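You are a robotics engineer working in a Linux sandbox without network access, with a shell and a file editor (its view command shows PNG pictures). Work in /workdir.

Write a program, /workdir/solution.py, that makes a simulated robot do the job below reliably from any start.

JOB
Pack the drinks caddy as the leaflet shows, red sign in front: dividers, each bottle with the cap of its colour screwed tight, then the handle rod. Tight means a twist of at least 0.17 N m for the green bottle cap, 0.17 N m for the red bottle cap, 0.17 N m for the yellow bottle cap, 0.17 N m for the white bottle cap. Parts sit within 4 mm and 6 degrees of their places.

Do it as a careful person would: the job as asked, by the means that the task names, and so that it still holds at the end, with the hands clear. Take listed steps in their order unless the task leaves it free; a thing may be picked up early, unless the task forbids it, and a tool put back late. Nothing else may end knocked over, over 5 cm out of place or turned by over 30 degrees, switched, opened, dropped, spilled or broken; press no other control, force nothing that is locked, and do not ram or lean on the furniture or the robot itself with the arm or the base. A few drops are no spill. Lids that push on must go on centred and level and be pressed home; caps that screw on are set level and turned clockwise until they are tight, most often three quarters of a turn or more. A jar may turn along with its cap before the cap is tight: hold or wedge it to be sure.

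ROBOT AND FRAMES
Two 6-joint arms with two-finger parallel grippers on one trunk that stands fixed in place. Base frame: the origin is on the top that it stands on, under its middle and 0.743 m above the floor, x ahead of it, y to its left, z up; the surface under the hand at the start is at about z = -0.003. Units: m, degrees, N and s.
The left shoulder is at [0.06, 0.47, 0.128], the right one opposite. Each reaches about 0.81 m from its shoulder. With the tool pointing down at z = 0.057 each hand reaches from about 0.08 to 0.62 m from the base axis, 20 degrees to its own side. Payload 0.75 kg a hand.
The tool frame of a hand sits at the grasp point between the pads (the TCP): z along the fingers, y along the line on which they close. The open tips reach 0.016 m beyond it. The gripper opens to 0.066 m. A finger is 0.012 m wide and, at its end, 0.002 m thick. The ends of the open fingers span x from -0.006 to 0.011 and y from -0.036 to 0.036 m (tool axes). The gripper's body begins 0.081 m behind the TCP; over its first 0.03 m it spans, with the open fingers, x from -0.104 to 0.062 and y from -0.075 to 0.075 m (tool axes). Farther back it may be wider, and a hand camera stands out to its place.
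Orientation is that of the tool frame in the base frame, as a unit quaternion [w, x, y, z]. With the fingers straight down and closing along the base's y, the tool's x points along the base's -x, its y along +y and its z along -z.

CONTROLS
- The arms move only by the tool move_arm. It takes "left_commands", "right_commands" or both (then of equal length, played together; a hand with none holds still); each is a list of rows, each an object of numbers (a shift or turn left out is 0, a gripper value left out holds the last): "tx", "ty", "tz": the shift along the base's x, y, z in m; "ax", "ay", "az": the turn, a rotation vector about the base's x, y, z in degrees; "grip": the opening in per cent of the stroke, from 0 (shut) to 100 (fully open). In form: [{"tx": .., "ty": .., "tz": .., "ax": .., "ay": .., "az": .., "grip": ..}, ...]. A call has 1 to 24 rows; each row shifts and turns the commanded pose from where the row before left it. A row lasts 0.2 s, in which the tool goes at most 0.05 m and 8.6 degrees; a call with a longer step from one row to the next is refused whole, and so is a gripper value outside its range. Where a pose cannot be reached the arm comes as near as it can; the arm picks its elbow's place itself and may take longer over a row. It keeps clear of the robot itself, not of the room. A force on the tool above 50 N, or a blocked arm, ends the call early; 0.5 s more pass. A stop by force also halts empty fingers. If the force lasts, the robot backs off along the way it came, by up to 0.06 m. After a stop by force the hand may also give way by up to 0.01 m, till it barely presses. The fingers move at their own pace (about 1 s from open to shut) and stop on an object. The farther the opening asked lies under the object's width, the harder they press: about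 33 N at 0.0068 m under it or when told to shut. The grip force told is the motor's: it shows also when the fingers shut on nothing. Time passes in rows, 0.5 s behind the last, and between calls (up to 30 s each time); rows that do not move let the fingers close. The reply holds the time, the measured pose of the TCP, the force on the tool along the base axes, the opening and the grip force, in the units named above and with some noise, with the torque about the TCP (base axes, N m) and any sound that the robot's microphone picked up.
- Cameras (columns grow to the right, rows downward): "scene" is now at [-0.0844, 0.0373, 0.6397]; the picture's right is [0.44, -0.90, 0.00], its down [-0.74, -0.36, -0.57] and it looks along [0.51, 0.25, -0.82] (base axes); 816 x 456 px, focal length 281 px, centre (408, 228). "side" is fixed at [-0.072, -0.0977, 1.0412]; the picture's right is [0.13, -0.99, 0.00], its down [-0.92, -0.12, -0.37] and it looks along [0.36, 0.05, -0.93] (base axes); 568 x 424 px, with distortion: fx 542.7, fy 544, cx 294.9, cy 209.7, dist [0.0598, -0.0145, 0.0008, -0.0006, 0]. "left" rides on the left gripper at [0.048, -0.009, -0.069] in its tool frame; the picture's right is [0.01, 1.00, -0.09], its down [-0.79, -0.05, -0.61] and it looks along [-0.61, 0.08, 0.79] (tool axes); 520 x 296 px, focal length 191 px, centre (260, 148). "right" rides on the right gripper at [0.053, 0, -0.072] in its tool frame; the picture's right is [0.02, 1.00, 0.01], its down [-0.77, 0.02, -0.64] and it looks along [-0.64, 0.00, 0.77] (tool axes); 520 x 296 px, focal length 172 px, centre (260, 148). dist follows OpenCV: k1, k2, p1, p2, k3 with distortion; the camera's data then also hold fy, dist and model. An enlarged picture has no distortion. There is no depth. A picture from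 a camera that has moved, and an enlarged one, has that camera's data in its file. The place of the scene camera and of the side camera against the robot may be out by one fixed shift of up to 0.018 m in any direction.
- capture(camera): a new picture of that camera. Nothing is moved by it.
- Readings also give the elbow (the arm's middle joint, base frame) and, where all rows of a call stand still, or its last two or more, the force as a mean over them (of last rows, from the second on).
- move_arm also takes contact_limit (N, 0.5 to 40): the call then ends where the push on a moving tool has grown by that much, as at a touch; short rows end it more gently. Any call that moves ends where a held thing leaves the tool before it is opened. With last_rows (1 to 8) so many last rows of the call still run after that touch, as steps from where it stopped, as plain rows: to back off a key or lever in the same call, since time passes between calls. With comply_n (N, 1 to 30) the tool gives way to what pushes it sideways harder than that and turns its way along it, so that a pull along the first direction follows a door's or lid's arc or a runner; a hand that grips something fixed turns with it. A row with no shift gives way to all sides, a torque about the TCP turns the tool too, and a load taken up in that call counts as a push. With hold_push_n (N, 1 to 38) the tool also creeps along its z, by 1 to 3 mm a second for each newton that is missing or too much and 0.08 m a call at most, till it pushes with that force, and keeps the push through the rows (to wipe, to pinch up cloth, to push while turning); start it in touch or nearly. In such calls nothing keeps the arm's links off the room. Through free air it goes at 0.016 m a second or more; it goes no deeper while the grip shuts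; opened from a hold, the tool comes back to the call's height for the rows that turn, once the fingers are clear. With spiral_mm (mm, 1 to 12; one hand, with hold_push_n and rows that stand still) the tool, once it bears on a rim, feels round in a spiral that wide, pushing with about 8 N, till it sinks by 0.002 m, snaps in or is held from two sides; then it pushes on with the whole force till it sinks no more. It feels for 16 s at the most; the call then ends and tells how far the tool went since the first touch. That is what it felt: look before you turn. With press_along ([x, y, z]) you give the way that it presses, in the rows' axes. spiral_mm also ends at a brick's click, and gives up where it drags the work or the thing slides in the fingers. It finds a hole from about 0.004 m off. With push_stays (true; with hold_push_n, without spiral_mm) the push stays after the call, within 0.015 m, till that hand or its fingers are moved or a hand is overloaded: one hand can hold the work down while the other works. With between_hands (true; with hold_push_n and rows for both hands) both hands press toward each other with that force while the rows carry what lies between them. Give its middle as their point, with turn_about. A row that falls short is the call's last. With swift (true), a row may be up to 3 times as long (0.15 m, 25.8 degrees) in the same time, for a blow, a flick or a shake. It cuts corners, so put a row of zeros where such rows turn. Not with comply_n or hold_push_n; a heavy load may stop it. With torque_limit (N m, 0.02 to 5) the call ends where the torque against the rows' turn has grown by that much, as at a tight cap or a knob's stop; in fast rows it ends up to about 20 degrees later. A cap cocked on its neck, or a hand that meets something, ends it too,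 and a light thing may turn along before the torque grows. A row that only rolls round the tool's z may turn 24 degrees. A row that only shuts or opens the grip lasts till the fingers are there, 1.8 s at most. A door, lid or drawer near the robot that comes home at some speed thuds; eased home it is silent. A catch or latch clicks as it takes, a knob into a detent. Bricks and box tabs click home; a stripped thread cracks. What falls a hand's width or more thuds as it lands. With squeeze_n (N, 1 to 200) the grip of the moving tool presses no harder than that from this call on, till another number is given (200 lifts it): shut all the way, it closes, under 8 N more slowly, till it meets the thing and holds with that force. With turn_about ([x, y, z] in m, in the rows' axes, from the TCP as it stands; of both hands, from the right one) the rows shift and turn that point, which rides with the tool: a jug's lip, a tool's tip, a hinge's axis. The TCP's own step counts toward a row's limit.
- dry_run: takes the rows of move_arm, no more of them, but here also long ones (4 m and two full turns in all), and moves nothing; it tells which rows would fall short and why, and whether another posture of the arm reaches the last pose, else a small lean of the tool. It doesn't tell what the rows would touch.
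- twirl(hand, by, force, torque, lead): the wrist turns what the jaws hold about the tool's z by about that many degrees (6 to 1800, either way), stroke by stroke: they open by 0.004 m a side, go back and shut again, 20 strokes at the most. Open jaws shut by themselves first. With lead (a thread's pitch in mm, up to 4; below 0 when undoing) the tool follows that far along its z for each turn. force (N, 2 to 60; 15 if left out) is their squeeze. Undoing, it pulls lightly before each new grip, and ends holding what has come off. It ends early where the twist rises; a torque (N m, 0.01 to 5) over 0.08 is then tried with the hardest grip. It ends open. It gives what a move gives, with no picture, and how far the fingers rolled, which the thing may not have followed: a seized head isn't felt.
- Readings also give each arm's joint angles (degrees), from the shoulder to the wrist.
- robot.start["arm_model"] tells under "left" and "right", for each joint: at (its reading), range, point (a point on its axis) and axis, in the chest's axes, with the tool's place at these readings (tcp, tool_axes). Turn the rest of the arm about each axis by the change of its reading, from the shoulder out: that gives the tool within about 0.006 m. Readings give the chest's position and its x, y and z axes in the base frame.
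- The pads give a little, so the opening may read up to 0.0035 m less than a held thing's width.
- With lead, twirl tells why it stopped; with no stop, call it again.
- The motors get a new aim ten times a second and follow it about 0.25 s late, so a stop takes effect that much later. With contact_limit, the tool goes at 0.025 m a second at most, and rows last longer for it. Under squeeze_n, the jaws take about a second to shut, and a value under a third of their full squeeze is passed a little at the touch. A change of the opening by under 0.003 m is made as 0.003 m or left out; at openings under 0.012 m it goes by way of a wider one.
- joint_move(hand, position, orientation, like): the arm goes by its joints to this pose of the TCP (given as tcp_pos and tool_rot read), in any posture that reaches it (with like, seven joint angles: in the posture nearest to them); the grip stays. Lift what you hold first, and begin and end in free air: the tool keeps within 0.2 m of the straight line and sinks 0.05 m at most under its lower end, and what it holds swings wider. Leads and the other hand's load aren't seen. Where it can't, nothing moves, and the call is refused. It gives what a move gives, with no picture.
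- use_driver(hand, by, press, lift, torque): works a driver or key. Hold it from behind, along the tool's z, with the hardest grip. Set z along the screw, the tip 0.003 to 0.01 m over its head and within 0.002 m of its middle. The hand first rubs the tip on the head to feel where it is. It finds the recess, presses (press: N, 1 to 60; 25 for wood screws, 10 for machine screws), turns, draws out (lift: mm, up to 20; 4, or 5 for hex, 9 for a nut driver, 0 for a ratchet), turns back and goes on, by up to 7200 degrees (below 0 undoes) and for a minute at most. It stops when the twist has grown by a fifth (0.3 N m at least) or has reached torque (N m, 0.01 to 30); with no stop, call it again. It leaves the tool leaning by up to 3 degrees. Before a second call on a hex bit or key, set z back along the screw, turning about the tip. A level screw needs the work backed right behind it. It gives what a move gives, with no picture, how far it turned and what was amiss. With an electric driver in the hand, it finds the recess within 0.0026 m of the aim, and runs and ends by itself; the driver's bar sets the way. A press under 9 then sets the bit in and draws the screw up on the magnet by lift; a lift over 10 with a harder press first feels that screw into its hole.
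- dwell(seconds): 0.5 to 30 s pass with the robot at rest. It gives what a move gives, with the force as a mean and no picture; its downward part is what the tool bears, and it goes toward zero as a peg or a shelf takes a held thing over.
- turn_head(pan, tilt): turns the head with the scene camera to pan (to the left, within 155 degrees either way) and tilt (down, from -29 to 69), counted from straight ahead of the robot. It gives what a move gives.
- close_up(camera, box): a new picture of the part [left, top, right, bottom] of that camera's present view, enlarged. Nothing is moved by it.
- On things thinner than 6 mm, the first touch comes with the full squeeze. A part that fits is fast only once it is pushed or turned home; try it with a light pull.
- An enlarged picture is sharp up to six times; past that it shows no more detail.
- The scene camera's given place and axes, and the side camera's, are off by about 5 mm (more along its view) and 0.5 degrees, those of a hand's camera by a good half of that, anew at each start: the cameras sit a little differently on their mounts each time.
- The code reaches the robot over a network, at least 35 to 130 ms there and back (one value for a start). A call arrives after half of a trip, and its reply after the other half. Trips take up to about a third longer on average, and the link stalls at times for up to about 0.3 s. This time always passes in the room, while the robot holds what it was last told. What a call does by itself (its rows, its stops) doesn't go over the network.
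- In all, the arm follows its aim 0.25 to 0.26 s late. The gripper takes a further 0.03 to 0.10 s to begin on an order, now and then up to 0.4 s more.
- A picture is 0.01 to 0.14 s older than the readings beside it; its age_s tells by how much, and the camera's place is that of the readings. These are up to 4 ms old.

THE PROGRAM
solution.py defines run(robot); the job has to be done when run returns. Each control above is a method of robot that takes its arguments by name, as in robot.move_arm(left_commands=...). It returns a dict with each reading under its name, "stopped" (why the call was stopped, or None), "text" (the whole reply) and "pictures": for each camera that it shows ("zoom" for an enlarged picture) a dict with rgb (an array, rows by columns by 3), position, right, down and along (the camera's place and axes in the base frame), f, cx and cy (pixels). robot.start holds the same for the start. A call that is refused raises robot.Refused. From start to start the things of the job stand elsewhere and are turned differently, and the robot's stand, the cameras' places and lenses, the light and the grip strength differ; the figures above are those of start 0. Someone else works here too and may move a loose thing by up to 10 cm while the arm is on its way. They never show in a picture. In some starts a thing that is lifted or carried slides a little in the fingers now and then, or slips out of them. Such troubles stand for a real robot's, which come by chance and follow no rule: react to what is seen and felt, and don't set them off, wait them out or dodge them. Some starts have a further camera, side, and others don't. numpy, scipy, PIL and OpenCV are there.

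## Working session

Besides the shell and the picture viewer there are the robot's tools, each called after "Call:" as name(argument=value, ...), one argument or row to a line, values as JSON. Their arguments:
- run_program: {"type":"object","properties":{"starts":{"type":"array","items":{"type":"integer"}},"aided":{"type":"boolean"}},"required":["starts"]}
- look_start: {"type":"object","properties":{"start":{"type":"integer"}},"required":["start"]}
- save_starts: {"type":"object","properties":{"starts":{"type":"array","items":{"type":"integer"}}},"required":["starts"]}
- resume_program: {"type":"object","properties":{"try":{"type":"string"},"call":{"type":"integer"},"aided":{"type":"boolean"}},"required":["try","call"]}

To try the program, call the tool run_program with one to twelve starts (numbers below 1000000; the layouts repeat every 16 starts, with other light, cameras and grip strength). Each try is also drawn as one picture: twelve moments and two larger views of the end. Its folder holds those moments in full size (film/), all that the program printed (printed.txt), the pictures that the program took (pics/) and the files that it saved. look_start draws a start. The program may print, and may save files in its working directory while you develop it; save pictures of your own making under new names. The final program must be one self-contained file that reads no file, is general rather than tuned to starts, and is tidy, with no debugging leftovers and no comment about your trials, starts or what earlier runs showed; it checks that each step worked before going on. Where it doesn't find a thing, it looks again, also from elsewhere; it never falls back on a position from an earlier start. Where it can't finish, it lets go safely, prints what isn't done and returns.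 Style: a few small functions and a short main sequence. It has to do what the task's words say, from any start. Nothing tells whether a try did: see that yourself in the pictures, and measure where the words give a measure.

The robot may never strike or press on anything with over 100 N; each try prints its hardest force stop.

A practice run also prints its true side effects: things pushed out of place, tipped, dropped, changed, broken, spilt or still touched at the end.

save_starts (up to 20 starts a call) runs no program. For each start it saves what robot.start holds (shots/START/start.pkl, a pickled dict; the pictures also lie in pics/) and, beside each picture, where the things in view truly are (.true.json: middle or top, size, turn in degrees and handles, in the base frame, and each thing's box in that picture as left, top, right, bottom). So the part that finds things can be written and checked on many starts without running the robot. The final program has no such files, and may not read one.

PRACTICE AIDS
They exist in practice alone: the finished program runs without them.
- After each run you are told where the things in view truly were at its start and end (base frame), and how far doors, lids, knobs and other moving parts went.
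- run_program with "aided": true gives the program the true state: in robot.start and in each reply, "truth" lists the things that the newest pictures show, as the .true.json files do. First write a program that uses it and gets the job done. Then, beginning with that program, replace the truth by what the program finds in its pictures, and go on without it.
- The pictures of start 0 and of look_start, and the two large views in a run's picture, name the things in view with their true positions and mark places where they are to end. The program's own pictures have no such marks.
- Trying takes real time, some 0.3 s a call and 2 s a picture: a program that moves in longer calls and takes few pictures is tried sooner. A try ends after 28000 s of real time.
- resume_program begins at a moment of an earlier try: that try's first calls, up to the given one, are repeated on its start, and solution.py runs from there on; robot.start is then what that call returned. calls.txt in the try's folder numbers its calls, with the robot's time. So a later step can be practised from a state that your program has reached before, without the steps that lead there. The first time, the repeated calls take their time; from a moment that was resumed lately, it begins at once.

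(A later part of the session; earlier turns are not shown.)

```bash
cd /workdir && cat src/h_job.py
```

```text
# ---------------------------------------------------------------- the job

CELLS = {"green": (-30.5, -26.3), "red": (30.5, -26.3), "yellow": (-30.5, 26.3), "white": (30.5, 26.3)}
FREE_SPOTS = ((0.3, -0.25), (0.06, 0.15))
OFFER = pose((0.29, 0.12, 0.16), rot(45, 0, 0))
CAP_WIDTH, CAP_LOOSE, CAP_HOME = 35.0, 115.5, 109.0
SNUG, TIGHT, UNWEDGE = 0.14, 0.32, 11
STUCK = [pose((0, 0, z * MM)) for z in range(9, 30, 5)]


def in_caddy(rig, point, yaw=0):
    return Placed(rig.caddy.at(point, rot(0, 0, yaw)), rig.caddy)


def above(place, height, yaw=0):
    return Placed(nudged(place.seat, (0, 0, height), (0, 0, yaw)), place.carrier)


def cell(rig, bottle, yaw=0):
    return in_caddy(rig, (*CELLS[bottle.name.split()[0]], FLOOR), yaw)


def prepare(rig):
    for arm in rig.arms:
        rig.calibrate(arm)
        arm.move(raised(arm.T, 0.04))
        park(rig, arm)
    for rig.retries, aim in enumerate(((8, 56), (0, 62), (14, 60))):
        rig.aim_head(*aim)
        find_missing(rig, rig.view(IN_SIGHT), 0.5)
        if rig.caddy.known:
            break
    else:
        survey(rig, [rig.caddy])
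    gauge(rig)
    with suppress(Trouble):
        survey(rig, rig.parts.values())
    rig.back = max(part.T[0, 3] for part in rig.known()) + 0.05


def astray(caddy, distance, angle):
    shift, turn = gap(caddy.T, CADDY_SPOT)
    return bool(caddy.carrier) or norm(shift[:2]) > distance * MM or norm(turn) > angle


def turn_to_front(rig, caddy):
    """Stand the caddy where both arms reach it, with its sign to the robot. With bottles in it, it is slid."""
    if not astray(caddy, 10, 3):
        return
    spot, height = Placed(raised(CADDY_SPOT, rig.table)), 40 * (len(rig.packed()) < 4)
    grasps = [(grasp(caddy, (x, 0, HOLE_Z - 11), azimuth, 0), 0) for x in (-POST_X, POST_X) for azimuth in (-90, 90)]
    arms = sorted((arm for arm in rig.arms if arm.load in (None, caddy)), key=lambda arm: -choose(rig, [arm], caddy, grasps, [spot], 23)[0])
    arm, _ = pick(rig, arms, caddy, grasps, [spot], 9)
    for axes in ((0, 0, 1), (1, 1, 1)):
        arm.reach(nudged(arm.T, gap(caddy.T, raised(spot.T, height * MM))[0] * axes), 0.012)
    arm.move(holding(arm, spot, height))
    advance(rig, arm, spot, 15, -6)
    release(arm, wider=26)
    caddy.T = spot.T
    park(rig, arm)
    find_caddy(rig)
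    face_sign(rig.view(caddy.bounds(60)), caddy)
    if astray(caddy, 15, 5):
        raise Trouble("the caddy does not face the front")


def hand_over(rig, divider, grasps, places):
    """The left hand takes a fallen divider between its slot and one end, and holds its top edge out to the right hand."""
    giver, end, slot = rig.left, divider.shape.corners[:, 0].max(), 39 if divider.shape is LONG else 17
    holds = [(grasp(divider, (e * (end + 3) / 2, 0, slot), azimuth, tilt) @ pose((0, 0, -4 * MM)), 0)
             for e in (-1, 1) for azimuth in (-90, 90) for tilt in (-90, 90)]
    _, offer = pick(rig, [giver], divider, holds, [Placed(OFFER @ pose(R=rot(0, 0, yaw))) for yaw in (0, 180)], end - 3, 6)
    lift(rig, giver)
    travel(rig, giver, holding(giver, offer))
    look(rig, giver, rig.caddy, 80, witness=True)
    side = np.sign(divider.local(giver.T[:3, 3])[0])
    pick(rig, [rig.right], divider, [(hold, bonus) for hold, bonus in grasps
                                     if side * apply(hold, PINCH)[0] < -0.015 and side * hold[0, 2] > -0.3], places, 5, 13)
    giver.load, rig.right.origin = None, free_spots(rig)[0]
    release(giver, wider=4)
    park(rig, giver)


def insert_divider(rig, divider):
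    """The long divider only just fits between the posts: it comes in at an angle and is turned there."""
    long = divider.shape is LONG
    places = [in_caddy(rig, (0, 0, FLOOR + 24 * long), yaw + 90 * (not long)) for yaw in (0, 180)]
    grasps = [(grasp(divider, (x, 0, DIVIDER_TOP - 9), azimuth, tilt), -(0.003 if long else 0.01) * abs(x) - 0.002 * abs(tilt))
              for x in (-30, -24, -18, -13, 13, 18, 24, 30) for azimuth in (0, 180) for tilt in range(-36, 37, 4)]
    if divider.fallen() and (held_width(rig, divider) > 20 if divider.carrier else choose(rig, rig.arms, divider, grasps, places, 19)[0] < 0.2):
        hand_over(rig, divider, grasps, places)
    arm, place = pick(rig, rig.arms, divider, grasps, places, 5)
    lift(rig, arm)
    mouth = above(place, RIB_TOP * divider.scale * MM - place.seat[2, 3])
    turns = {e: [holding(arm, above(mouth, 0, yaw * e), 40) for yaw in (45, 30, 15)] for e in (-1, 1)}
    side = max(turns, key=lambda e: min(*clearances(rig, turns[e][0], 5, divider), *(50 * arm.slack(T) for T in turns[e])))
    bring(rig, arm, above(mouth, 0, 45 * side * long), 44)
    for yaw, short in ((30, 38), (21, 32), (12, 26), (3, 21)) if long else ():
        advance(rig, arm, above(mouth, 0, yaw * side), short)
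    enter(rig, arm, mouth, asides=(0, 0, 0.7, -0.7, 0, 1.3, -1.3, 0))
    if seat(rig, arm, place, 10, (4, 6, 8) if long else (4, 36, 40)) > 8:
        divider.aliases = STUCK
    divider.height = place.seat[2, 3] = FLOOR * divider.scale * MM
    divider.T = place.T
    if any(offset(rig, arm, divider, place) > (4, 4, 5)):
        raise Trouble(f"the {divider.name} is not down in its slots")


def free_spots(rig, posture=np.eye(4)):
    return [Placed(pose((*spot, rig.table), rot(0, 0, yaw)) @ posture) for spot in FREE_SPOTS for yaw in range(0, 360, 30)]


def put_aside(rig, bottle, grasps, spots, widths):
    arm, spot = pick(rig, rig.arms[::-1], bottle, grasps, spots, widths)
    lift(rig, arm)
    set_down(rig, arm, spot)
    bottle.T = spot.T


def laid_flat(bottle):
    """The pose of a fallen bottle, which may lean, once it lies level on the origin."""
    neck = bottle.T[:3, 2]
    T = nudged(bottle.T, turn=np.degrees(np.arcsin(neck[2])) * unit(np.cross((0, 0, 1), neck)))
    corners = Body("", BOTTLE, T, bottle.scale).bounds()
    return nudged(T, -np.r_[corners.mean(0)[:2], corners[:, 2].min()])


def stand_up(rig, bottle):
    """Stand a fallen bottle up. If its neck points the wrong way for that, it is first laid down neck outward."""
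    grasps = [(grasp(bottle, (0, 0, 68), azimuth, side * tilt), 0)
              for azimuth in range(0, 360, 90) for side in (-1, 1) for tilt in range(45, 121, 6)]
    if not bottle.carrier and choose(rig, rig.arms, bottle, grasps, free_spots(rig), STROKE - 4)[0] < 0.3:
        outward = [spot for spot in free_spots(rig, laid_flat(bottle)) if spot.T[1, 2] * np.sign(spot.T[1, 3]) > 0.7]
        put_aside(rig, bottle, grasps, outward, BOTTLE_WIDTHS)
    put_aside(rig, bottle, grasps, free_spots(rig), BOTTLE_WIDTHS)


def insert_bottle(rig, bottle):
    """A bottle is taken by its neck, clear of the collar. If the wrist cannot turn it to fit its cell, it is stood aside first."""
    places = [cell(rig, bottle, yaw) for yaw in (0, 180)]
    grasps = [(grasp(bottle, (0, 0, 122 + 0.07 * abs(tilt)), azimuth, tilt), -0.004 * abs(tilt))
              for azimuth in range(0, 360, 15) for tilt in (-45, -30, -15, 0, 15, 30)]
    if bottle.fallen() or held_width(rig, bottle) > NECK_WIDTH + 6:
        stand_up(rig, bottle)
    if not bottle.carrier and choose(rig, [rig.right], bottle, grasps, places, 40)[0] < 0.5:
        put_aside(rig, bottle, grasps, free_spots(rig), NECK_WIDTH)
    arm, place = pick(rig, rig.arms[::-1], bottle, grasps, places, NECK_WIDTH)
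    recheck(rig, BOTTLE)
    lift(rig, arm)
    mouth = above(place, DIVIDER_TOP * bottle.scale * MM)
    bring(rig, arm, mouth, 30)
    enter(rig, arm, mouth)
    seat(rig, arm, place, 8)
    if any(offset(rig, arm, bottle, place) > (8, 6, 20)):
        raise Trouble(f"the {bottle.name} is not down in its cell")


def plain_top(rig, arm, cap):
    """Whether a hand's camera shows a cap's plain top, and not the open neck, whose collar has much the same outline."""
    view, top = rig.view(rig.caddy.bounds(30), arm), cap.world(grid(span(8, 2), span(8, 2), (2 * CAP.middle[2],)))
    edges = norm(np.gradient(view.log, axis=(0, 1)), axis=(0, 3)) > 0.08
    return view.sample(edges[None], 0, top, np.eye(4)[None])[0] < 0.25


def set_on(rig, cap):
    """Set a cap level on its bottle, and open wide so that no finger takes it along.

    One that cannot be made out there, time and again, is looked for elsewhere.
    """
    bottle = rig.parts[cap.name.replace("cap", "bottle")]
    if cap.carrier is bottle and rig.retries > 2:
        cap.carrier, cap.known = None, False
        survey(rig, [cap])
    places = [Placed(bottle.at((0, 0, CAP_LOOSE), rot(0, 0, yaw)), bottle) for yaw in range(0, 360, 15)]
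    grasps = [(grasp(cap, (0, 0, 13), azimuth, tilt), -0.006 * abs(tilt))
              for azimuth in range(0, 360, 30) for tilt in (-30, -15, 0, 15, 30)]
    arm, place = pick(rig, rig.arms, cap, grasps, places, CAP_WIDTH)
    lift(rig, arm)
    bring(rig, arm, place, 44)
    enter(rig, arm, above(place, (NECK_TOP - CAP_LOOSE) * cap.scale * MM), 4.5)
    seat(rig, arm, place, 16, (4, 4, 5))
    if any(offset(rig, arm, cap, place) > (6, 7, 90)) or not plain_top(rig, arm, cap):
        raise Trouble(f"the {cap.name} does not sit on its bottle")
    bottle.T, cap.seat[:2, 3] = nudged(bottle.T, gap(bottle.T, cap.T)[0] * (1, 1, 0)), 0


def twist_grasps(arm, bottle):
    """Grasps of a bottle by its cap, in the middle of the turn that the caddy's post and the wrist's range leave to the hand."""
    azimuth = -30 * np.sign(bottle.seat[0, 3] * bottle.seat[1, 3]) - heading(bottle.seat)
    holds = [grasp(bottle, (0, 0, CAP_HOME + 16), azimuth + half, 0) @ pose((1.5 * MM, 0, 0)) for half in (0, 180)]
    return [(hold, 0.15) for hold in holds if abs(arm.joints(bottle.T @ hold)[3]) < 150]


def stroke(arm, cap, twists):
    """Turn a cap clockwise by 40 degrees at most, noting the twists, and let go. Returns whether it is tight.

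    A twist that lasts once the fingers are open comes from something that the hand has met.
    Under a tight cap the bottle has wedged itself in its cell, and is turned back.
    """
    turned, tight, opening = 0, False, CAP_WIDTH * cap.scale + 7
    clasp(arm, cap, CAP_WIDTH)
    while turned < 40 and not tight:
        step = min(2.5 if max(twists[-4:]) > SNUG or max(twists[-16:]) > 1.5 * SNUG else 10, 40 - turned)
        twists.append(arm.roll(step))
        turned += step
        tight = twists[-1] > TIGHT - 0.03 and np.mean([arm.roll(0) for _ in range(3)]) > TIGHT
    arm.grip(opening)
    if tight and arm.roll(0) < TIGHT / 2:
        clasp(arm, cap, CAP_WIDTH)
        if arm.roll(-UNWEDGE) > -SNUG:
            return True
        turned -= UNWEDGE
        arm.grip(opening)
    arm.roll(-turned)
    return False


def leave_bottle(rig, arm):
    """Let go of a bottle in its cell. If it comes along, it is taken down again."""
    low = arm.T
    for _ in range(3):
        release(arm, rig.caddy, 12)
        if not clings(arm):
            return
        arm.feed(low)
    raise Trouble("the bottle clings to a finger")


@contextmanager
def braced(rig):
    """The left hand holds the caddy by a post. It comes in level, with its wrist bent up, to leave room above."""
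    arm, caddy = rig.left, rig.caddy
    hold = grasp(caddy, (-POST_X - 2.5, 0, 92), 0, -80)
    gate = raised(along(caddy.T @ hold, -0.09), 0.04)
    for other in rig.arms:
        park(rig, other)
    try:
        arm.swing(gate, -55)
        reach_round(rig, [arm], caddy, [(hold, 0)], [caddy], 48)
        clasp(arm, caddy, 31)
        arm.bracing = True
        yield
    finally:
        arm.bracing = False
        release(arm)
        arm.reach(gate)
        arm.swing(lookout(rig, arm), 80)
        park(rig, arm)


def screw_tight(rig, cap):
    """Stroke by stroke, the hand is kept upright and eased over the middle of the cell."""
    arm, bottle, twists = rig.right, cap.carrier, [0]
    with braced(rig):
        _, hold, _ = reach_round(rig, [arm], bottle, twist_grasps(arm, bottle), [bottle], CAP_WIDTH * cap.scale + 9)
        to_middle = gap(bottle.T, cell(rig, bottle).T)[0] * (1, 1, 0)
        arm.roll(-20)
        for n in range(32):
            goal = nudged(bottle.T @ hold, capped(to_middle, 0.4 * n * MM), (0, 0, 20))
            arm.settle(goal, 1.5)
            if norm(arm.miss(goal)[0]) > 12:
                raise Trouble(f"the hand does not stay over the {cap.name}")
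            if stroke(arm, cap, twists):
                break
            cap.stand(max(cap.height - 0.33 * MM, CAP_HOME * cap.scale * MM))
        else:
            raise Trouble(f"the {cap.name} does not get tight")
        leave_bottle(rig, arm)
        bottle.T, cap.seat[:2, 3] = nudged(bottle.T, to_middle), 0
        behold(rig, arm, bottle, 35)


def straighten(rig, bottle):
    """Lift a bottle just off the floor to the middle of its cell. If it lands aside, the next aim makes up for that."""
    arm, place, aim = rig.right, cell(rig, bottle, 180 * round(heading(bottle.seat) / 180)), np.zeros(2)
    for n, tolerance in enumerate((2, 2.2, 2.5, 2.8, 3.2)):
        if inspect(rig, bottle, SEATED, rig.arms) < 0.3:
            raise Trouble(f"the {bottle.name} is not seen in its cell")
        if all(deviation(bottle, place) < (tolerance, 6, 1.5 * tolerance)):
            return
        aim += capped(0.5 * (place.seat - bottle.seat)[:2, 3], 1.5 * MM * bool(n))
        pick(rig, [arm], bottle, twist_grasps(arm, bottle), [bottle], CAP_WIDTH, 12)
        try:
            align(rig, arm, Placed(nudged(place.seat, (*aim, (arm.origin.seat - place.seat)[2, 3] + 3 * MM)), rig.caddy))
        finally:
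            leave_bottle(rig, arm)
    raise Trouble(f"the {bottle.name} stands askew")


def rod_grasps(rod, x):
    return [(grasp(rod, (x, 0, 1), 0, tilt), -0.01 * abs(tilt + 10)) for tilt in range(-30, 21, 10)]


def in_rings(rig, x):
    return in_caddy(rig, (x, 0, HOLE_Z + 0.5))


def ring_mouth(rig, x):
    return in_rings(rig, x - 4.5 - ROD_END)


def hang_in_ring(rig, rod):
    """Feed the rod through the left ring till it balances there. From the hand, a ring's rim looks like the rod's end."""
    mouth, place, grasps = ring_mouth(rig, -POST_X), in_rings(rig, -POST_X), rod_grasps(rod, -24)
    rod.aliases = ROD.aliases
    if not rod.carrier:
        roll = np.degrees(np.arcsin(rod.T[2, 1]))
        rod.T = max((rod.T @ pose(R=rot(-roll, 0, 0) @ rot(0, 0, yaw)) for yaw in (0, 180)),
                    key=lambda T: sum(ease(rig, rig.left, T @ hold, 28, rod) for hold, _ in grasps))
    arm, _ = pick(rig, [rig.left], rod, grasps, [place], 14)
    lift(rig, arm)
    bring(rig, arm, mouth, 40)
    try:
        enter(rig, arm, mouth)
        rod.aliases = ()
        if not all(goes_in(rig, arm, place, short) for short in (62, 42, 21, 0)):
            raise Trouble("the rod sticks in its ring")
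    except Trouble:
        withdraw(arm, mouth, 30)
        raise
    release(arm, rig.caddy, 24)


def thread_rod(rig, rod, place):
    """Take the hanging rod between the posts, and feed it through the other ring."""
    mouth = ring_mouth(rig, POST_X)
    arm, _ = pick(rig, rig.arms, rod, rod_grasps(rod, 33), [place], 14)
    try:
        advance(rig, arm, mouth, 28)
        enter(rig, arm, mouth)
        goes_in(rig, arm, place, 0)
    finally:
        release(arm, rig.caddy, 24)


def push_rod(rig, rod, place):
    """Push the rod along its rings with shut fingers, by the end that stands out more."""
    arm = rig.left if rod.seat[0, 3] < 0 else rig.right
    way, facing = arm.side * place.T[:3, 0], pose(R=rot(0, 0, 90 - 90 * arm.side))
    _, hold, _ = reach_round(rig, [arm], rod, [(facing @ hold, bonus) for hold, bonus in rod_grasps(rod, -ROD_END - 14)], [place], 0)
    for past in (2, 6.3 + 0.3 * rig.retries):
        behold(rig, arm, rig.caddy, 30, witness=True)
        arm.feed(nudged(place.T @ hold, past * MM * way), way, 3, 14)
    arm.feed(place.T @ hold, -way, 8, 20)
    release(arm, wider=36)


def rod_centred(rig, rod):
    """Only the head camera sees both ends of the rod."""
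    if inspect(rig, rod, [3, 0.5, 0.5, 0.1, 1.5, 1.5], aliases=ROD.aliases) < 0.4:
        rod.carrier, rod.known = None, False
        raise Trouble("the rod is not in its rings")
    return abs(rod.seat[0, 3]) < 2.5 * MM


def insert_rod(rig, rod):
    if rod.carrier is not rig.caddy:
        hang_in_ring(rig, rod)
    elif rod_centred(rig, rod):
        return
    in_both_rings = rod.seat[0, 3] > -18 * rod.scale * MM
    (push_rod if in_both_rings else thread_rod)(rig, rod, in_rings(rig, 0))
    if not rod_centred(rig, rod):
        raise Trouble("the rod is not centred")


STEPS = [(turn_to_front, "caddy"), (insert_divider, "long divider"), (insert_divider, "short divider"),
         *((step, f"{colour} {kind}") for step, kind in ((insert_bottle, "bottle"), (set_on, "cap"),
                                                         (screw_tight, "cap"), (straighten, "bottle")) for colour in CELLS),
         (insert_rod, "rod")]


def recover(rig):
    """Draw the hands back, with what they still hold, and find the caddy again."""
    for arm in rig.arms:
        if arm.load and arm.opening < 1:
            arm.load.known = False
            release(arm)
        if arm.load:
            arm.reach(raised(arm.T, 0.02))
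        elif not arm.wide_open():
            release(arm, wider=6)
            park(rig, arm)
    if rig.caddy.known and not rig.caddy.carrier:
        find_caddy(rig)


def attempt(rig, step, part, tries=8):
    rig.behind = CELLS.get(part.name.split()[0], (0, 0))[1] > 0 and step is not screw_tight
    for rig.retries in range(tries):
        try:
            if rig.retries:
                recover(rig)
            survey(rig, [rig.caddy, part])
            if astray(rig.caddy, 25, 10) and rig.rod.carrier is not rig.caddy:
                turn_to_front(rig, rig.caddy)
            return step(rig, part)
        except (Trouble, rig.robot.Refused) as trouble:
            print(f"Trouble: {trouble}.")
    raise Trouble(f"giving up on the {part.name}")


def clear_hands(rig):
    """Put back what is still held, and take both hands aside."""
    for arm in rig.arms:
        with suppress(Trouble, rig.robot.Refused):
            if arm.load:
                set_down(rig, arm, arm.origin)
            elif not arm.wide_open():
                release(arm, wider=6)
            park(rig, arm)


def run(robot):
    rig, steps = Rig(robot), list(STEPS)
    try:
        prepare(rig)
        while steps:
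            step, name = steps[0]
            attempt(rig, step, rig.parts[name])
            del steps[0]
    except (Trouble, robot.Refused) as trouble:
        print(f"Stopped: {trouble}. Not done:", ", ".join(f"{step.__name__.replace('_', ' ')} ({name})" for step, name in steps))
    clear_hands(rig)
```

```bash
cd /workdir && cat src/d_arm.py src/e_finding.py src/f_planning.py
```

```text
# ---------------------------------------------------------------- the robot

DOWN = np.diag([-1.0, 1.0, -1.0])
STILL = (0, 0, 0)
STROKE = 66.0
PINCH = np.array([3.5, 0, 9]) * MM
UPPER_ARM, FOREARM, HAND = 0.306, 0.3, 0.2
HAND_CORNERS = np.vstack([grid((-33, 24), (-75, 0, 75), (-81,)), (62, 0, -65), (-108, 0, -111)]) * MM
BASE_REACH = (0.1, 0.08, 0.03)


class Arm(Placed):
    """One arm. Its pose is the true one: the reading plus the error that the cameras last showed."""

    def __init__(self, rig, name):
        self.rig, self.name, self.side, self.carrier = rig, name, 1 if name == "left" else -1, None
        self.shoulder = np.add(rig.state["arm_model"][name]["point"][1], rig.state["chest position"])
        self.error, self.seen, self.drag, self.failures = np.zeros((2, 3)), None, [1.5] * 3, []
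        self.load, self.origin, self.bracing = None, None, False
        self.update()
        self.camera = Placed(inv(self.read) @ camera_pose(rig.state["pictures"][name]), self)

    def reading(self, name):
        return np.array(self.rig.state[f"{self.name}_{name}"])

    def update(self):
        position, quaternion, width = map(self.reading, ("tcp_pos", "tool_rot", "grip_width"))
        self.read = pose(position, Rotation.from_quat(np.roll(quaternion, -1)).as_matrix())
        self.seat, self.opening = nudged(self.read, *self.error), width / MM

    @Placed.T.setter
    def T(self, T):
        self.seat, self.error = T, np.array(gap(self.read, T))

    def hinge(self, rider):
        return self.T @ pose(PINCH)

    def hand(self):
        return Body(self.name, hand_shape(round(self.opening)), carrier=self)

    def wide_open(self):
        return self.opening > STROKE - 3

    def doubt(self):
        """Standard deviations of its pose (mm, degrees): they grow with the way since the last look."""
        if self.seen is None:
            return np.array([8, 8, 8, 3, 3, 4.5])
        shift, turn = gap(self.seen, self.read)
        way = 20 * norm(shift) + 0.04 * norm(turn)
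        return np.array([1, 1, 1, 0.33, 0.33, 0.33]) * (min(1 + way, 4) if way > 0.04 or not self.wide_open() else 0.1)

    def pivot(self):
        """The frame that is steered: at the tip of the load, or else the tool's."""
        return pose(apply(inv(self.T), self.load.world(self.load.shape.tip))) if self.load else np.eye(4)

    def expected(self, T):
        """The reading at a true pose. The present error counts less the farther off that is."""
        return nudged(T, *-self.error * max(0, 1 - norm(T[:3, 3] - self.T[:3, 3]) / 0.3))

    def joints(self, T):
        """Stretch (0 to 1), then forearm roll, wrist pitch and wrist roll in degrees, for a tool pose."""
        T = self.expected(T)
        wrist = T[:3, 3] - HAND * T[:3, 2] - self.shoulder
        reach = norm(wrist)
        across = unit([-wrist[1], wrist[0], 0])
        bend = np.arccos(np.clip((FOREARM ** 2 + reach ** 2 - UPPER_ARM ** 2) / (2 * FOREARM * reach), -1, 1))
        forearm, z = rot(np.degrees(bend) * across) @ unit(wrist), T[:3, 2]
        bent = z * np.copysign(1, self.reading("joint angles")[5])
        x = np.cross(unit(np.cross(forearm, bent)), z)
        angles = (np.arctan2(bent @ across, bent @ np.cross(across, forearm)), np.arccos(forearm @ z),
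                  np.arctan2(np.cross(x, T[:3, 0]) @ z, x @ T[:3, 0]))
        return reach / (UPPER_ARM + FOREARM), *np.degrees(angles)

    def slack(self, T):
        """How far a pose is inside the arm's range: below 0 out of reach, 1 or more at ease."""
        stretch, twist, pitch, roll = self.joints(T)
        T = self.expected(T)
        x, y, _ = along(T, -HAND)[:3, 3]
        from_base = (apply(T, HAND_CORNERS) - self.shoulder) * (1, -self.side, 1) - BASE_REACH
        return min((0.985 - stretch) / 0.06, (stretch - 0.25) / 0.1, (100 - abs(twist)) / 40,
                   (120 - pitch) / 10, (pitch - 15) / 20, (168 - abs(roll)) / 20,
                   (np.hypot(x, max(y * self.side, 0)) - 0.065) / 0.045, from_base.max(1).min() / 0.025)

    def line(self, start, goal, step):
        """Poses along a straight line. They turn about the vertical, the way round that the wrist allows."""
        roll = self.joints(goal)[3] - self.joints(start)[3] if norm(gap(start, goal)[1]) > 20 else 0
        start, goal = start @ self.pivot(), goal @ self.pivot()
        *_, z, w = Rotation.from_matrix((goal @ inv(start))[:3, :3]).as_quat()
        yaw = wrap(2 * np.degrees(np.arctan2(z, w)) + roll) - roll
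        shift, tilt = gap(start, nudged(goal, turn=(0, 0, -yaw)))
        n = int(max(norm(shift) / step, (norm(tilt) + abs(yaw)) / 8)) + 1
        return [nudged(nudged(start, t * shift, t * tilt), turn=(0, 0, t * yaw)) @ inv(self.pivot())
                for t in np.arange(n + 1) / n]

    def send(self, rows):
        """Play rows of (shift, turn) or (shift, turn, opening in mm)."""
        rows = [dict(zip(("tx", "ty", "tz", "ax", "ay", "az", "grip"),
                         map(float, [*row[0], *row[1], *(min(100, 100 * g / STROKE) for g in row[2:])])))
                for row in rows]
        for k in range(0, len(rows), 24):
            self.rig.call("move_arm", **{f"{self.name}_commands": rows[k:k + 24]})

    def move(self, goal, step=0.03):
        poses = [nudged(T, *-self.error) for T in self.line(self.T, goal, step)]
        self.send([gap(a, b) for a, b in zip(poses, poses[1:])])

    def reach(self, goal, step=0.03):
        """Move, and make up for it if the soft joints fall well short."""
        self.move(goal, step)
        if norm(self.miss(goal)[0]) > 8:
            self.move(goal, 0.01)

    def swing(self, goal, pitch):
        """Go by the joints, to the posture whose wrist is bent by about that much."""
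        T = nudged(goal, *-self.error)
        self.rig.call("joint_move", hand=self.name, position=T[:3, 3].tolist(),
                      orientation=np.roll(Rotation.from_matrix(T[:3, :3]).as_quat(), 1).tolist(),
                      like=[*self.reading("joint angles")[:4].tolist(), 0, pitch, 0])
        self.seen = None

    def miss(self, goal):
        """The shift in mm and the turn that the pivot still has to make to a goal."""
        shift, turn = gap(self.T @ self.pivot(), goal @ self.pivot())
        return shift / MM, turn

    def shift(self, shift, turn):
        """Shift the pivot by so many mm, and turn the tool about it."""
        self.move(nudged(self.T @ self.pivot(), shift * MM, capped(turn, 12)) @ inv(self.pivot()), 0.005)

    def settle(self, goal, within):
        """Creep to within so many mm and degrees of a pose. The joints stick and slip, so that widens with each step."""
        farthest = norm(self.miss(goal)[0]) + 4
        for n in range(16):
            shift, turn = self.miss(goal)
            if max(norm(shift * (1, 1, 0.6)), norm(turn)) < within + 0.08 * n or norm(shift) > farthest:
                break
            self.shift(capped(0.6 * shift, 3), 0.6 * turn)

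    def feed(self, goal, way=(0, 0, -1), step=4.0, limit=4.0):
        """Go to a goal along a way in short steps that mend the sideways error. False if something blocks it."""
        if self.slack(goal) < -0.08 * min(1 + self.rig.retries, 5):
            raise Trouble(f"the {self.name} arm does not reach that far")
        way, aheads = np.array(way), []
        while len(aheads) < 7 or aheads[-7] - aheads[-1] > 1.5:
            shift, turn = self.miss(goal)
            ahead = shift @ way
            aheads.append(ahead)
            if ahead < 1 and norm(turn) < 3:
                break
            self.shift(capped(0.8 * (shift - ahead * way), 6) + min(step, ahead + 1.5) * (ahead >= 1) * way, 0.8 * turn)
            push = -self.reading("ft_force") @ way
            if push > max(np.median(self.drag[-15:]), 1) + limit:
                return False
            if way[2] < -0.5 and ahead - self.miss(goal)[0] @ way > step / 2:
                self.drag.append(push)
        return aheads[-1] < 1

    def roll(self, angle):
        """Turn the wrist clockwise. Returns the twist against that, in N m."""
        rows, z = int(abs(angle) / 21) + 1, self.read[:3, 2]
        self.send([(STILL, angle / rows * z)] * rows)
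        return -z @ self.reading("moment")

    def grip(self, opening):
        self.send([(STILL, STILL, opening)])


class Rig:
    """The robot: its last readings, its two arms and its cameras."""

    def __init__(self, robot):
        self.robot, self.state = robot, dict(robot.start)
        self.left, self.right = self.arms = [Arm(self, name) for name in ("left", "right")]
        self.head = Placed(camera_pose(self.state["pictures"]["scene"]))
        self.parts = {name: Body(name, shape) for kind, shape in KINDS.items() for name in TINTS if name.endswith(kind)}
        self.caddy, self.rod, self.clarity, self.table = self.parts["caddy"], self.parts["rod"], 0.62, 0.0
        self.back, self.behind, self.retries = ZONE[0][1], False, 0

    def known(self):
        return [part for part in self.parts.values() if part.known]

    def packed(self):
        return [part for part in self.known() if part.rides(self.caddy)]

    def call(self, control, **arguments):
        reply = getattr(self.robot, control)(**arguments)
        self.state.update({key: value for key, value in reply.items() if key != "pictures"})
        for arm in self.arms:
            arm.update()
        if reply["stopped"]:
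            raise Trouble(reply["stopped"])
        return reply

    def aim_head(self, pan, tilt):
        self.call("turn_head", pan=pan, tilt=tilt)
        self.head.T = camera_pose(self.call("capture", camera="scene")["pictures"]["scene"])

    def view(self, points, arm=None):
        """A picture from an arm's camera or from the head, enlarged to the given points."""
        name, camera = (arm.name, arm.camera) if arm else ("scene", self.head)
        whole = View(self.state["pictures"][name], camera)
        uv = np.clip(whole.project(points), 0, whole.size)
        half = np.clip(max(np.ptp(uv, axis=0) / whole.size) / 2, 1 / 12, 1 / 2) * whole.size
        middle = np.clip((uv.min(0) + uv.max(0)) / 2, half, whole.size - half)
        box = [int(v) for v in (*(middle - half), *(middle + half))]
        picture = self.call("close_up", camera=name, box=box)["pictures"]["zoom"]
        return View(picture, camera, [a.hand() for a in self.arms])

    def calibrate(self, arm):
        """Find where the hand camera truly sits, from the open fingertips in its picture."""
        tips = Body("fingertips", fingertip_shape(arm.opening), carrier=arm)
        view = self.view(tips.bounds(8), arm)
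        view.hands, sd = [], [4, 4, 4, 0.05, 0.05, 0.05]
        search(arm.camera, sd, [view], [tips])
        return fit([view], [tips], {arm.camera: sd})[tips]


# ---------------------------------------------------------------- finding the parts

ZONE = ((-0.1, 0.6), (-0.39, 0.45))
LEAFLET_LEAN = 0.4
IN_SIGHT = np.array([(0.1, -0.2, 0), (0.1, 0.42, 0), (0.35, -0.36, 0), (0.56, -0.22, 0.15), (0.52, 0.42, 0.05)])
CLOSE_BY = grid((-0.1, 0.25), (-0.39, 0.39), (0,))
TINTS = {"caddy": (0.14, 0.23), "long divider": (0.13, 0.21), "short divider": (0.24, 0.27), "rod": (0.11, 0.27),
         "green cap": (-0.48, 0.43), "red cap": (0.83, 0), "yellow cap": (0.13, 0.88), "white cap": (0, -0.04),
         "green bottle": (-0.06, 0.52), "red bottle": (0.9, -0.27), "yellow bottle": (0.25, 0.9),
         "white bottle": (0.01, -0.02)}
KINDS = {"caddy": CADDY, "bottle": BOTTLE, "cap": CAP, "long divider": LONG, "short divider": SHORT, "rod": ROD}
YAW_STEP = {BOTTLE: 15, CAP: 180}
REST_HEIGHT = {CADDY: 0, BOTTLE: 5 * MM, ROD: 25 * MM}
FALLEN = {BOTTLE: ((19, 90, 0), (24, 90, 90), (45, 62, 0), (49, 62, 90), (61, 35, 0), (64, 35, 90)),  # middle's height, tilt, roll
          ROD: ((-10, 0, 0), (-18, 0, 0)), **dict.fromkeys((LONG, SHORT), ((2, 90, 0), (9, 102, 0), (12, 72, 0), (25, 45, 0)))}


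def freedom(body, slide, sink, turn):
    """Standard deviations of the pose of a body at rest."""
    tilt = turn if body.fallen() else min(turn, 3) if body.shape is ROD else 0.1
    return [slide, slide, sink, tilt, tilt, turn * (body.shape is not CAP)]


def tint_error(tints, name, palest=0.7):
    """How far tints are from a part's own, which may look paler or deeper."""
    own = np.array(TINTS[name])
    return norm(tints - np.clip(tints @ own / (own @ own), palest, 1.6)[..., None] * own, axis=-1)


def coloured_points(shape):
    """Where a shape shows its colour: a bottle does on its shoulder."""
    return shape.skin[abs(shape.skin[:, 2] - 94) < 8] if shape is BOTTLE else shape.skin


def colour_of(view, body, others):
    return view.tint(body.world(coloured_points(body.shape)), [body, *others])


def wrong_colour(rig, view, part):
    """Whether another part of the same shape is seen in its place."""
    tint = colour_of(view, part, rig.known())
    errors = {other: tint_error(tint, other.name, 0.35) for other in rig.parts.values() if other.shape is part.shape}
    return errors[part] > min(errors.values()) + 0.15


def postures(part, fallen):
    """The ways in which a part may rest on the origin, each as its poses all round."""
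    return [[pose(R=rot(0, 0, yaw)) for yaw in range(0, 180, YAW_STEP.get(part.shape, 5))],
            *([part.at((0, 0, height), rot(0, 0, yaw) @ rot(tilt, 0, 0) @ rot(0, 0, roll)) @ part.at(-part.shape.middle)
               for yaw in range(0, 360, 8)] for height, tilt, roll in FALLEN.get(part.shape, ()) if fallen)]


def proposals(view, part, poses, height, others, count):
    """Bodies in those poses, anywhere in the zone, where the picture has the part's edges and colour."""
    shape, scale, tile, rows = part.shape, part.scale, 0.14, []
    colour = np.exp(-0.5 * (tint_error(view.tints(), part.name) / (0.06 + 0.08 * norm(TINTS[part.name]))) ** 2)
    skin = np.random.default_rng(0).choice(coloured_points(shape), 40)
    offsets = grid(*[np.arange(-tile / 2, tile / 2, 5 * MM)] * 2, (0, ))
    motions = motions_of(Placed(np.eye(4)), np.c_[offsets / MM, 0 * offsets])
    for middle in grid(*(np.arange(low + tile / 2, high + tile / 3, tile) for low, high in ZONE), (height,)):
        for n, T in enumerate(poses):
            trial = Body("", shape, pose(middle) @ T, scale)
            coloured = view.sample(colour[None], 0, trial.world(skin), motions)
            near = np.flatnonzero(coloured > 0.15)
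            if len(near):
                scores = Outline(view, [trial], count=100, border=-1000).scores(motions[near], view.closeness(3))
                scores = scores + 0.3 * np.minimum(coloured[near], 0.6)
                rows += [(scores[k], *(middle + offsets[near[k]]), n) for k in peaks(scores, offsets[near], 0.025, 5)]
    rows, found = np.reshape(rows, (-1, 5)), []
    looks = np.array([[*np.outer(T[:3, 0], T[:3, 0]).flat, *T[:3, 2]] for T in poses])
    for place in rows[peaks(rows[:, 0], rows[:, 1:4], 0.02, 8 * count), 1:4]:
        here = rows[norm(rows[:, 1:4] - place, axis=1) < 0.012]
        best = here[peaks(here[:, 0], looks[np.int32(here[:, 4])], 0.64, 4 if shape is BOTTLE else 1)]
        found.append([Body("", shape, pose(row[1:4]) @ poses[int(row[4])], scale) for row in best])
    found = [bodies for bodies in found if in_sight(view, bodies[0], others) > 0.5 and not overlaps(bodies[0], others, 6)]
    return sum(found[:count], [])


def overlaps(body, others, depth=2.3):
    """Whether it lies within another body. Thin parts stand well apart."""
    points = body.world(np.vstack([body.shape.skin, body.shape.corners.mean(0)]))
    return any(other.shape.distance(other.local(points)) < (3 if {body.shape, other.shape} == {LONG, SHORT} else -depth)
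               for other in others)


def in_sight(view, body, others):
    """The share of a body's outline that is in the picture and behind nothing else."""
    shape, eye = body.shape, body.local(view.T[:3, 3])
    return len(view.edges(body, others)) / max(np.sum(~shape.hides(eye, shape.points[shape.outline(eye)])), 1)


def merit(view, body, others):
    """How much a body at its pose looks like the part that it is named for."""
    share = fit([view], [body], {body: freedom(body, 2, 1, 2)}, others, (1.5, 1))[body]
    return share * min(1, 0.5 + in_sight(view, body, others)) - tint_error(colour_of(view, body, others), body.name)


def oddness(rig, body):
    """What speaks against a place: it is behind the work, a close look has not shown the part there, or a bottle leans."""
    disproved = any(norm(body.T[:3, 3] - place) < 0.02 for place in rig.parts[body.name].disproved)
    leaning = body.shape is BOTTLE and 0.25 < body.T[2, 2] < 0.99
    return 2 * max((body.bounds() @ (1, 0, -LEAFLET_LEAN)).max() - rig.back, 0) + 0.3 * disproved + 0.06 * leaning


def locate(rig, view, wanted, least):
    """Search a picture for parts of one shape, and tell them by colour. The first one found gives the scale."""
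    shape, first = wanted[0].shape, not rig.known()
    others = [other for other in rig.known() if not any(other.rides(part) for part in wanted)]
    height = rig.table + REST_HEIGHT.get(shape, 8 * MM)
    trials = [Body(part.name, shape, body.T, part.scale * size)
              for part in wanted for fallen, poses in enumerate(postures(part, rig.retries))
              for body in proposals(view, part, poses, height, others, rig.retries + (2 if fallen else 4))
              for size in ((0.94, 1, 1.06) if first else (1,))]
    for body in trials * (2 if shape is CADDY else 1):
        search(body, freedom(body, 3, 2, 5), [view], [body], others)
        fit([view], [body], {body: freedom(body, 3, 2, 4)}, others, scale_sd=0.03 * first)
    for _ in wanted:
        merits = {body: merit(view, body, others) - oddness(rig, body) for body in trials if not overlaps(body, others)}
        best = max(merits, key=merits.get, default=None)
        if not best or merits[best] < least:
            return False
        part = rig.parts[best.name]
        part.carrier, part.T, part.scale, part.known = None, best.T, best.scale, True
        others, trials = [*others, part], [body for body in trials if body.name != best.name]
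    return True


def face_sign(view, caddy):
    """Turn the caddy's frame so that its -y wall is the one with the red sign."""
    if caddy.local(view.T[:3, 3])[1] > 0:
        caddy.T = nudged(caddy.T, turn=(0, 0, 180))
    red_green, green_blue = view.tint(caddy.world(grid(span(36, 6), (-57.3,), range(15, 42, 4))), [caddy])
    if red_green - green_blue < 0.08:
        caddy.T = nudged(caddy.T, turn=(0, 0, 180))


def find_missing(rig, view, least):
    for shape in KINDS.values():
        missing = [part for part in rig.parts.values() if part.shape is shape and not part.known]
        if missing and (shape is CADDY or rig.caddy.known):
            for part in missing:
                part.scale = rig.caddy.scale
            locate(rig, view, missing, least)
            if shape is CADDY and rig.caddy.known:
                face_sign(view, rig.caddy)
            if shape is BOTTLE and len(missing) == 4 and len(rig.known()) > 3:
                rig.back = max(part.T[0, 3] for part in rig.known()) + 0.05


def find_caddy(rig):
    """Find the caddy and what it holds, also if it was moved: by the head camera, or by a hand's that has stood still."""
    def sighting(arm, margin, widths):
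        caddy.T = start
        view = rig.view(caddy.bounds(margin), arm)
        return match(caddy, freedom(caddy, 5, 0.2, 2.5), [view], rig.packed(), rig.known(), widths) - 0.08 * bool(arm), caddy.T

    caddy, start, still = rig.caddy, rig.caddy.T, [arm for arm in rig.arms if arm.doubt()[0] < 1]
    for arm in rig.arms:
        arm.seen = np.eye(4)
    for margin, widths in ((30, (1, 2)), (130, (4, 8, 10))):
        share, caddy.T = max((sighting(arm, margin, widths) for arm in (None, *still)), key=lambda s: s[0])
        if share > 0.45:
            return
    caddy.T, view = start, rig.view(IN_SIGHT)
    if not locate(rig, view, [caddy], 0.33):
        raise Trouble("the caddy cannot be found")
    face_sign(view, caddy)


def recheck(rig, shape):
    """See by the head camera whether any loose part of a shape has been moved."""
    loose = [part for part in rig.known() if part.shape is shape and not part.carrier]
    view = loose and rig.view(IN_SIGHT)
    for part in loose:
        twin, others = Body(part.name, shape, part.T, part.scale), [other for other in rig.known() if other is not part]
        search(twin, freedom(twin, 3, 2, 5), [view], [twin], others)
        if in_sight(view, twin, others) > 0.3 and merit(view, twin, others) < 0.3:
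            locate(rig, view, [part], 0.5)


# ---------------------------------------------------------------- planning

CRASH = 1000


def leeway(rig, arm, T):
    """The arm's slack at a pose, or less if the hand is near the table or the leaflet that leans behind the parts."""
    x, _, z = apply(T, [PINCH, *HAND_CORNERS]).T
    return min(arm.slack(T), (z[1:].min() - rig.table - 0.024) / 0.03, (rig.back + LEAFLET_LEAN * z - x).min() / 0.03)


def clearances(rig, T, opening, load=None, ignore=None):
    """The room in mm between each part and a hand at T with its load."""
    tool = Placed(T)
    moving = [Body("", hand_shape(round(opening)), carrier=tool)]
    moving += [Body("", load.shape, load.seat, load.scale, tool)] if load else []
    return np.array([min(body.distance(part) for body in moving) for part in rig.known()
                     if not part.rides(ignore) and not part.rides(load)] + [ROOMY])


def leg_cost(rig, arm, start, goal, bound=CRASH):
    """The length of a straight move, plus penalties for passing near things or the ends of the arm's range, or high with a load."""
    cost, widest = norm(gap(start, goal)[0]), -np.inf
    for T in arm.line(start, goal, 0.01):
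        room = clearances(rig, T, arm.opening, arm.load)
        low = (apply(T, arm.pivot()[:3, 3])[2] - rig.table) / MM - 5
        cost += 0.75 * (np.maximum(1 - np.r_[room, low] / ROOMY, 0) ** 3).sum() + CRASH * (room < np.minimum(widest - 4, 3)).any()
        cost += 10 * max(0.2 - leeway(rig, arm, T), 0) + 1.5 * max(T[0, 3] - 0.45, 0)
        cost += max(low - 120, 0) * MM if arm.load and arm.load.shape in (BOTTLE, LONG, SHORT) else 0
        widest = np.maximum(widest, room)
        if cost > bound:
            break
    return cost


def detours(rig, arm, T):
    """Ways (cost, poses) from a pose into the open: up or aside, and from there on toward the arm's own side."""
    sides = ((0, 0), (-0.06, 0), (0.06, 0), (-0.11, 0), (0.11, 0), (0, 0.1 * arm.side))
    ends = [nudged(T, (*side, up)) for up in (0, 0.04, 0.09, 0.14) for side in sides]
    ways = sorted(((leg_cost(rig, arm, T, end), [end]) for end in ends), key=lambda way: way[0])
    return ways + [(cost + leg_cost(rig, arm, end, far), [end, far]) for cost, (end,) in ways[:8]
                   for far in [nudged(end, (0, 0.18 * arm.side, 0))]]


def travel(rig, arm, goal):
    """Go to a pose by the cheapest way: straight, or by a detour at either end."""
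    best, stops = leg_cost(rig, arm, arm.T, goal), []
    if best > norm(gap(arm.T, goal)[0]) + 0.1:
        ways = [(a + b + norm(gap(A[-1], B[-1])[0]), a + b, A, B)
                for (a, A), (b, B) in product(detours(rig, arm, arm.T), detours(rig, arm, goal))]
        for least, ends, A, B in sorted(ways, key=lambda way: way[0]):
            cost = ends + leg_cost(rig, arm, A[-1], B[-1], min(best, CRASH) - ends) if least < 0.9 * best else best
            if cost < best:
                best, stops = cost, A + B[::-1]
    if best > CRASH:
        raise Trouble(f"there is no free way for the {arm.name} hand")
    for T in (*stops, goal):
        if norm(np.r_[arm.miss(T)]) > 12 or T is goal:
            arm.reach(T, 0.02 if arm.load else 0.03)


def grasp(part, point, azimuth, tilt):
    """The pose of the tool, in the part's frame, that pinches one of its points."""
    return part.at(point, rot(0, 0, azimuth) @ rot(0, tilt, 0) @ DOWN) @ pose(-PINCH)


def ease(rig, arm, T, opening, part):
    """How comfortable a hand pose is: below 0 it is out of reach or collides, 1 is all that can be asked.

    Each grip that has failed there halves it.
    """
    slack = min(leeway(rig, arm, T), arm.slack(raised(T, 0.08)) + 0.1, arm.slack(along(T, -0.06)) + 0.1)
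    failures = sum(norm(shift) < 0.01 and norm(turn) < 35 for shift, turn in (gap(F, T) for F in arm.failures))
    return slack if slack < 0 else min(2 * slack, 1, clearances(rig, T, opening, ignore=part).min() / 15) / 2 ** failures


def choose(rig, arms, part, grasps, goals, opening):
    """The best (merit, arm, grasp, goal) to take a part from where it is to one of the goals.

    The first arm is taken if it does well enough.
    """
    options = []
    for arm in arms:
        if any(option[0] > 0.3 for option in options):
            break
        rated = {}
        for hold, bonus in grasps:
            T = part.T @ hold
            here = ease(rig, arm, T, opening, part) + 0.2
            bonus -= 0.0005 * norm(gap(arm.T, T)[1]) + 0.1 * norm(gap(arm.T, T)[0])
            for goal in goals if here > 0 else ():
                key = tuple((goal.T @ hold).round(3).flat)
                there = rated[key] = rated.get(key) or ease(rig, arm, goal.T @ hold, opening - 6, part)
                options.append((min(here, there) + 0.1 * (here + there) + bonus, arm, hold, goal))
    return max(options, key=lambda option: option[0], default=(-1, None, None, None))
```

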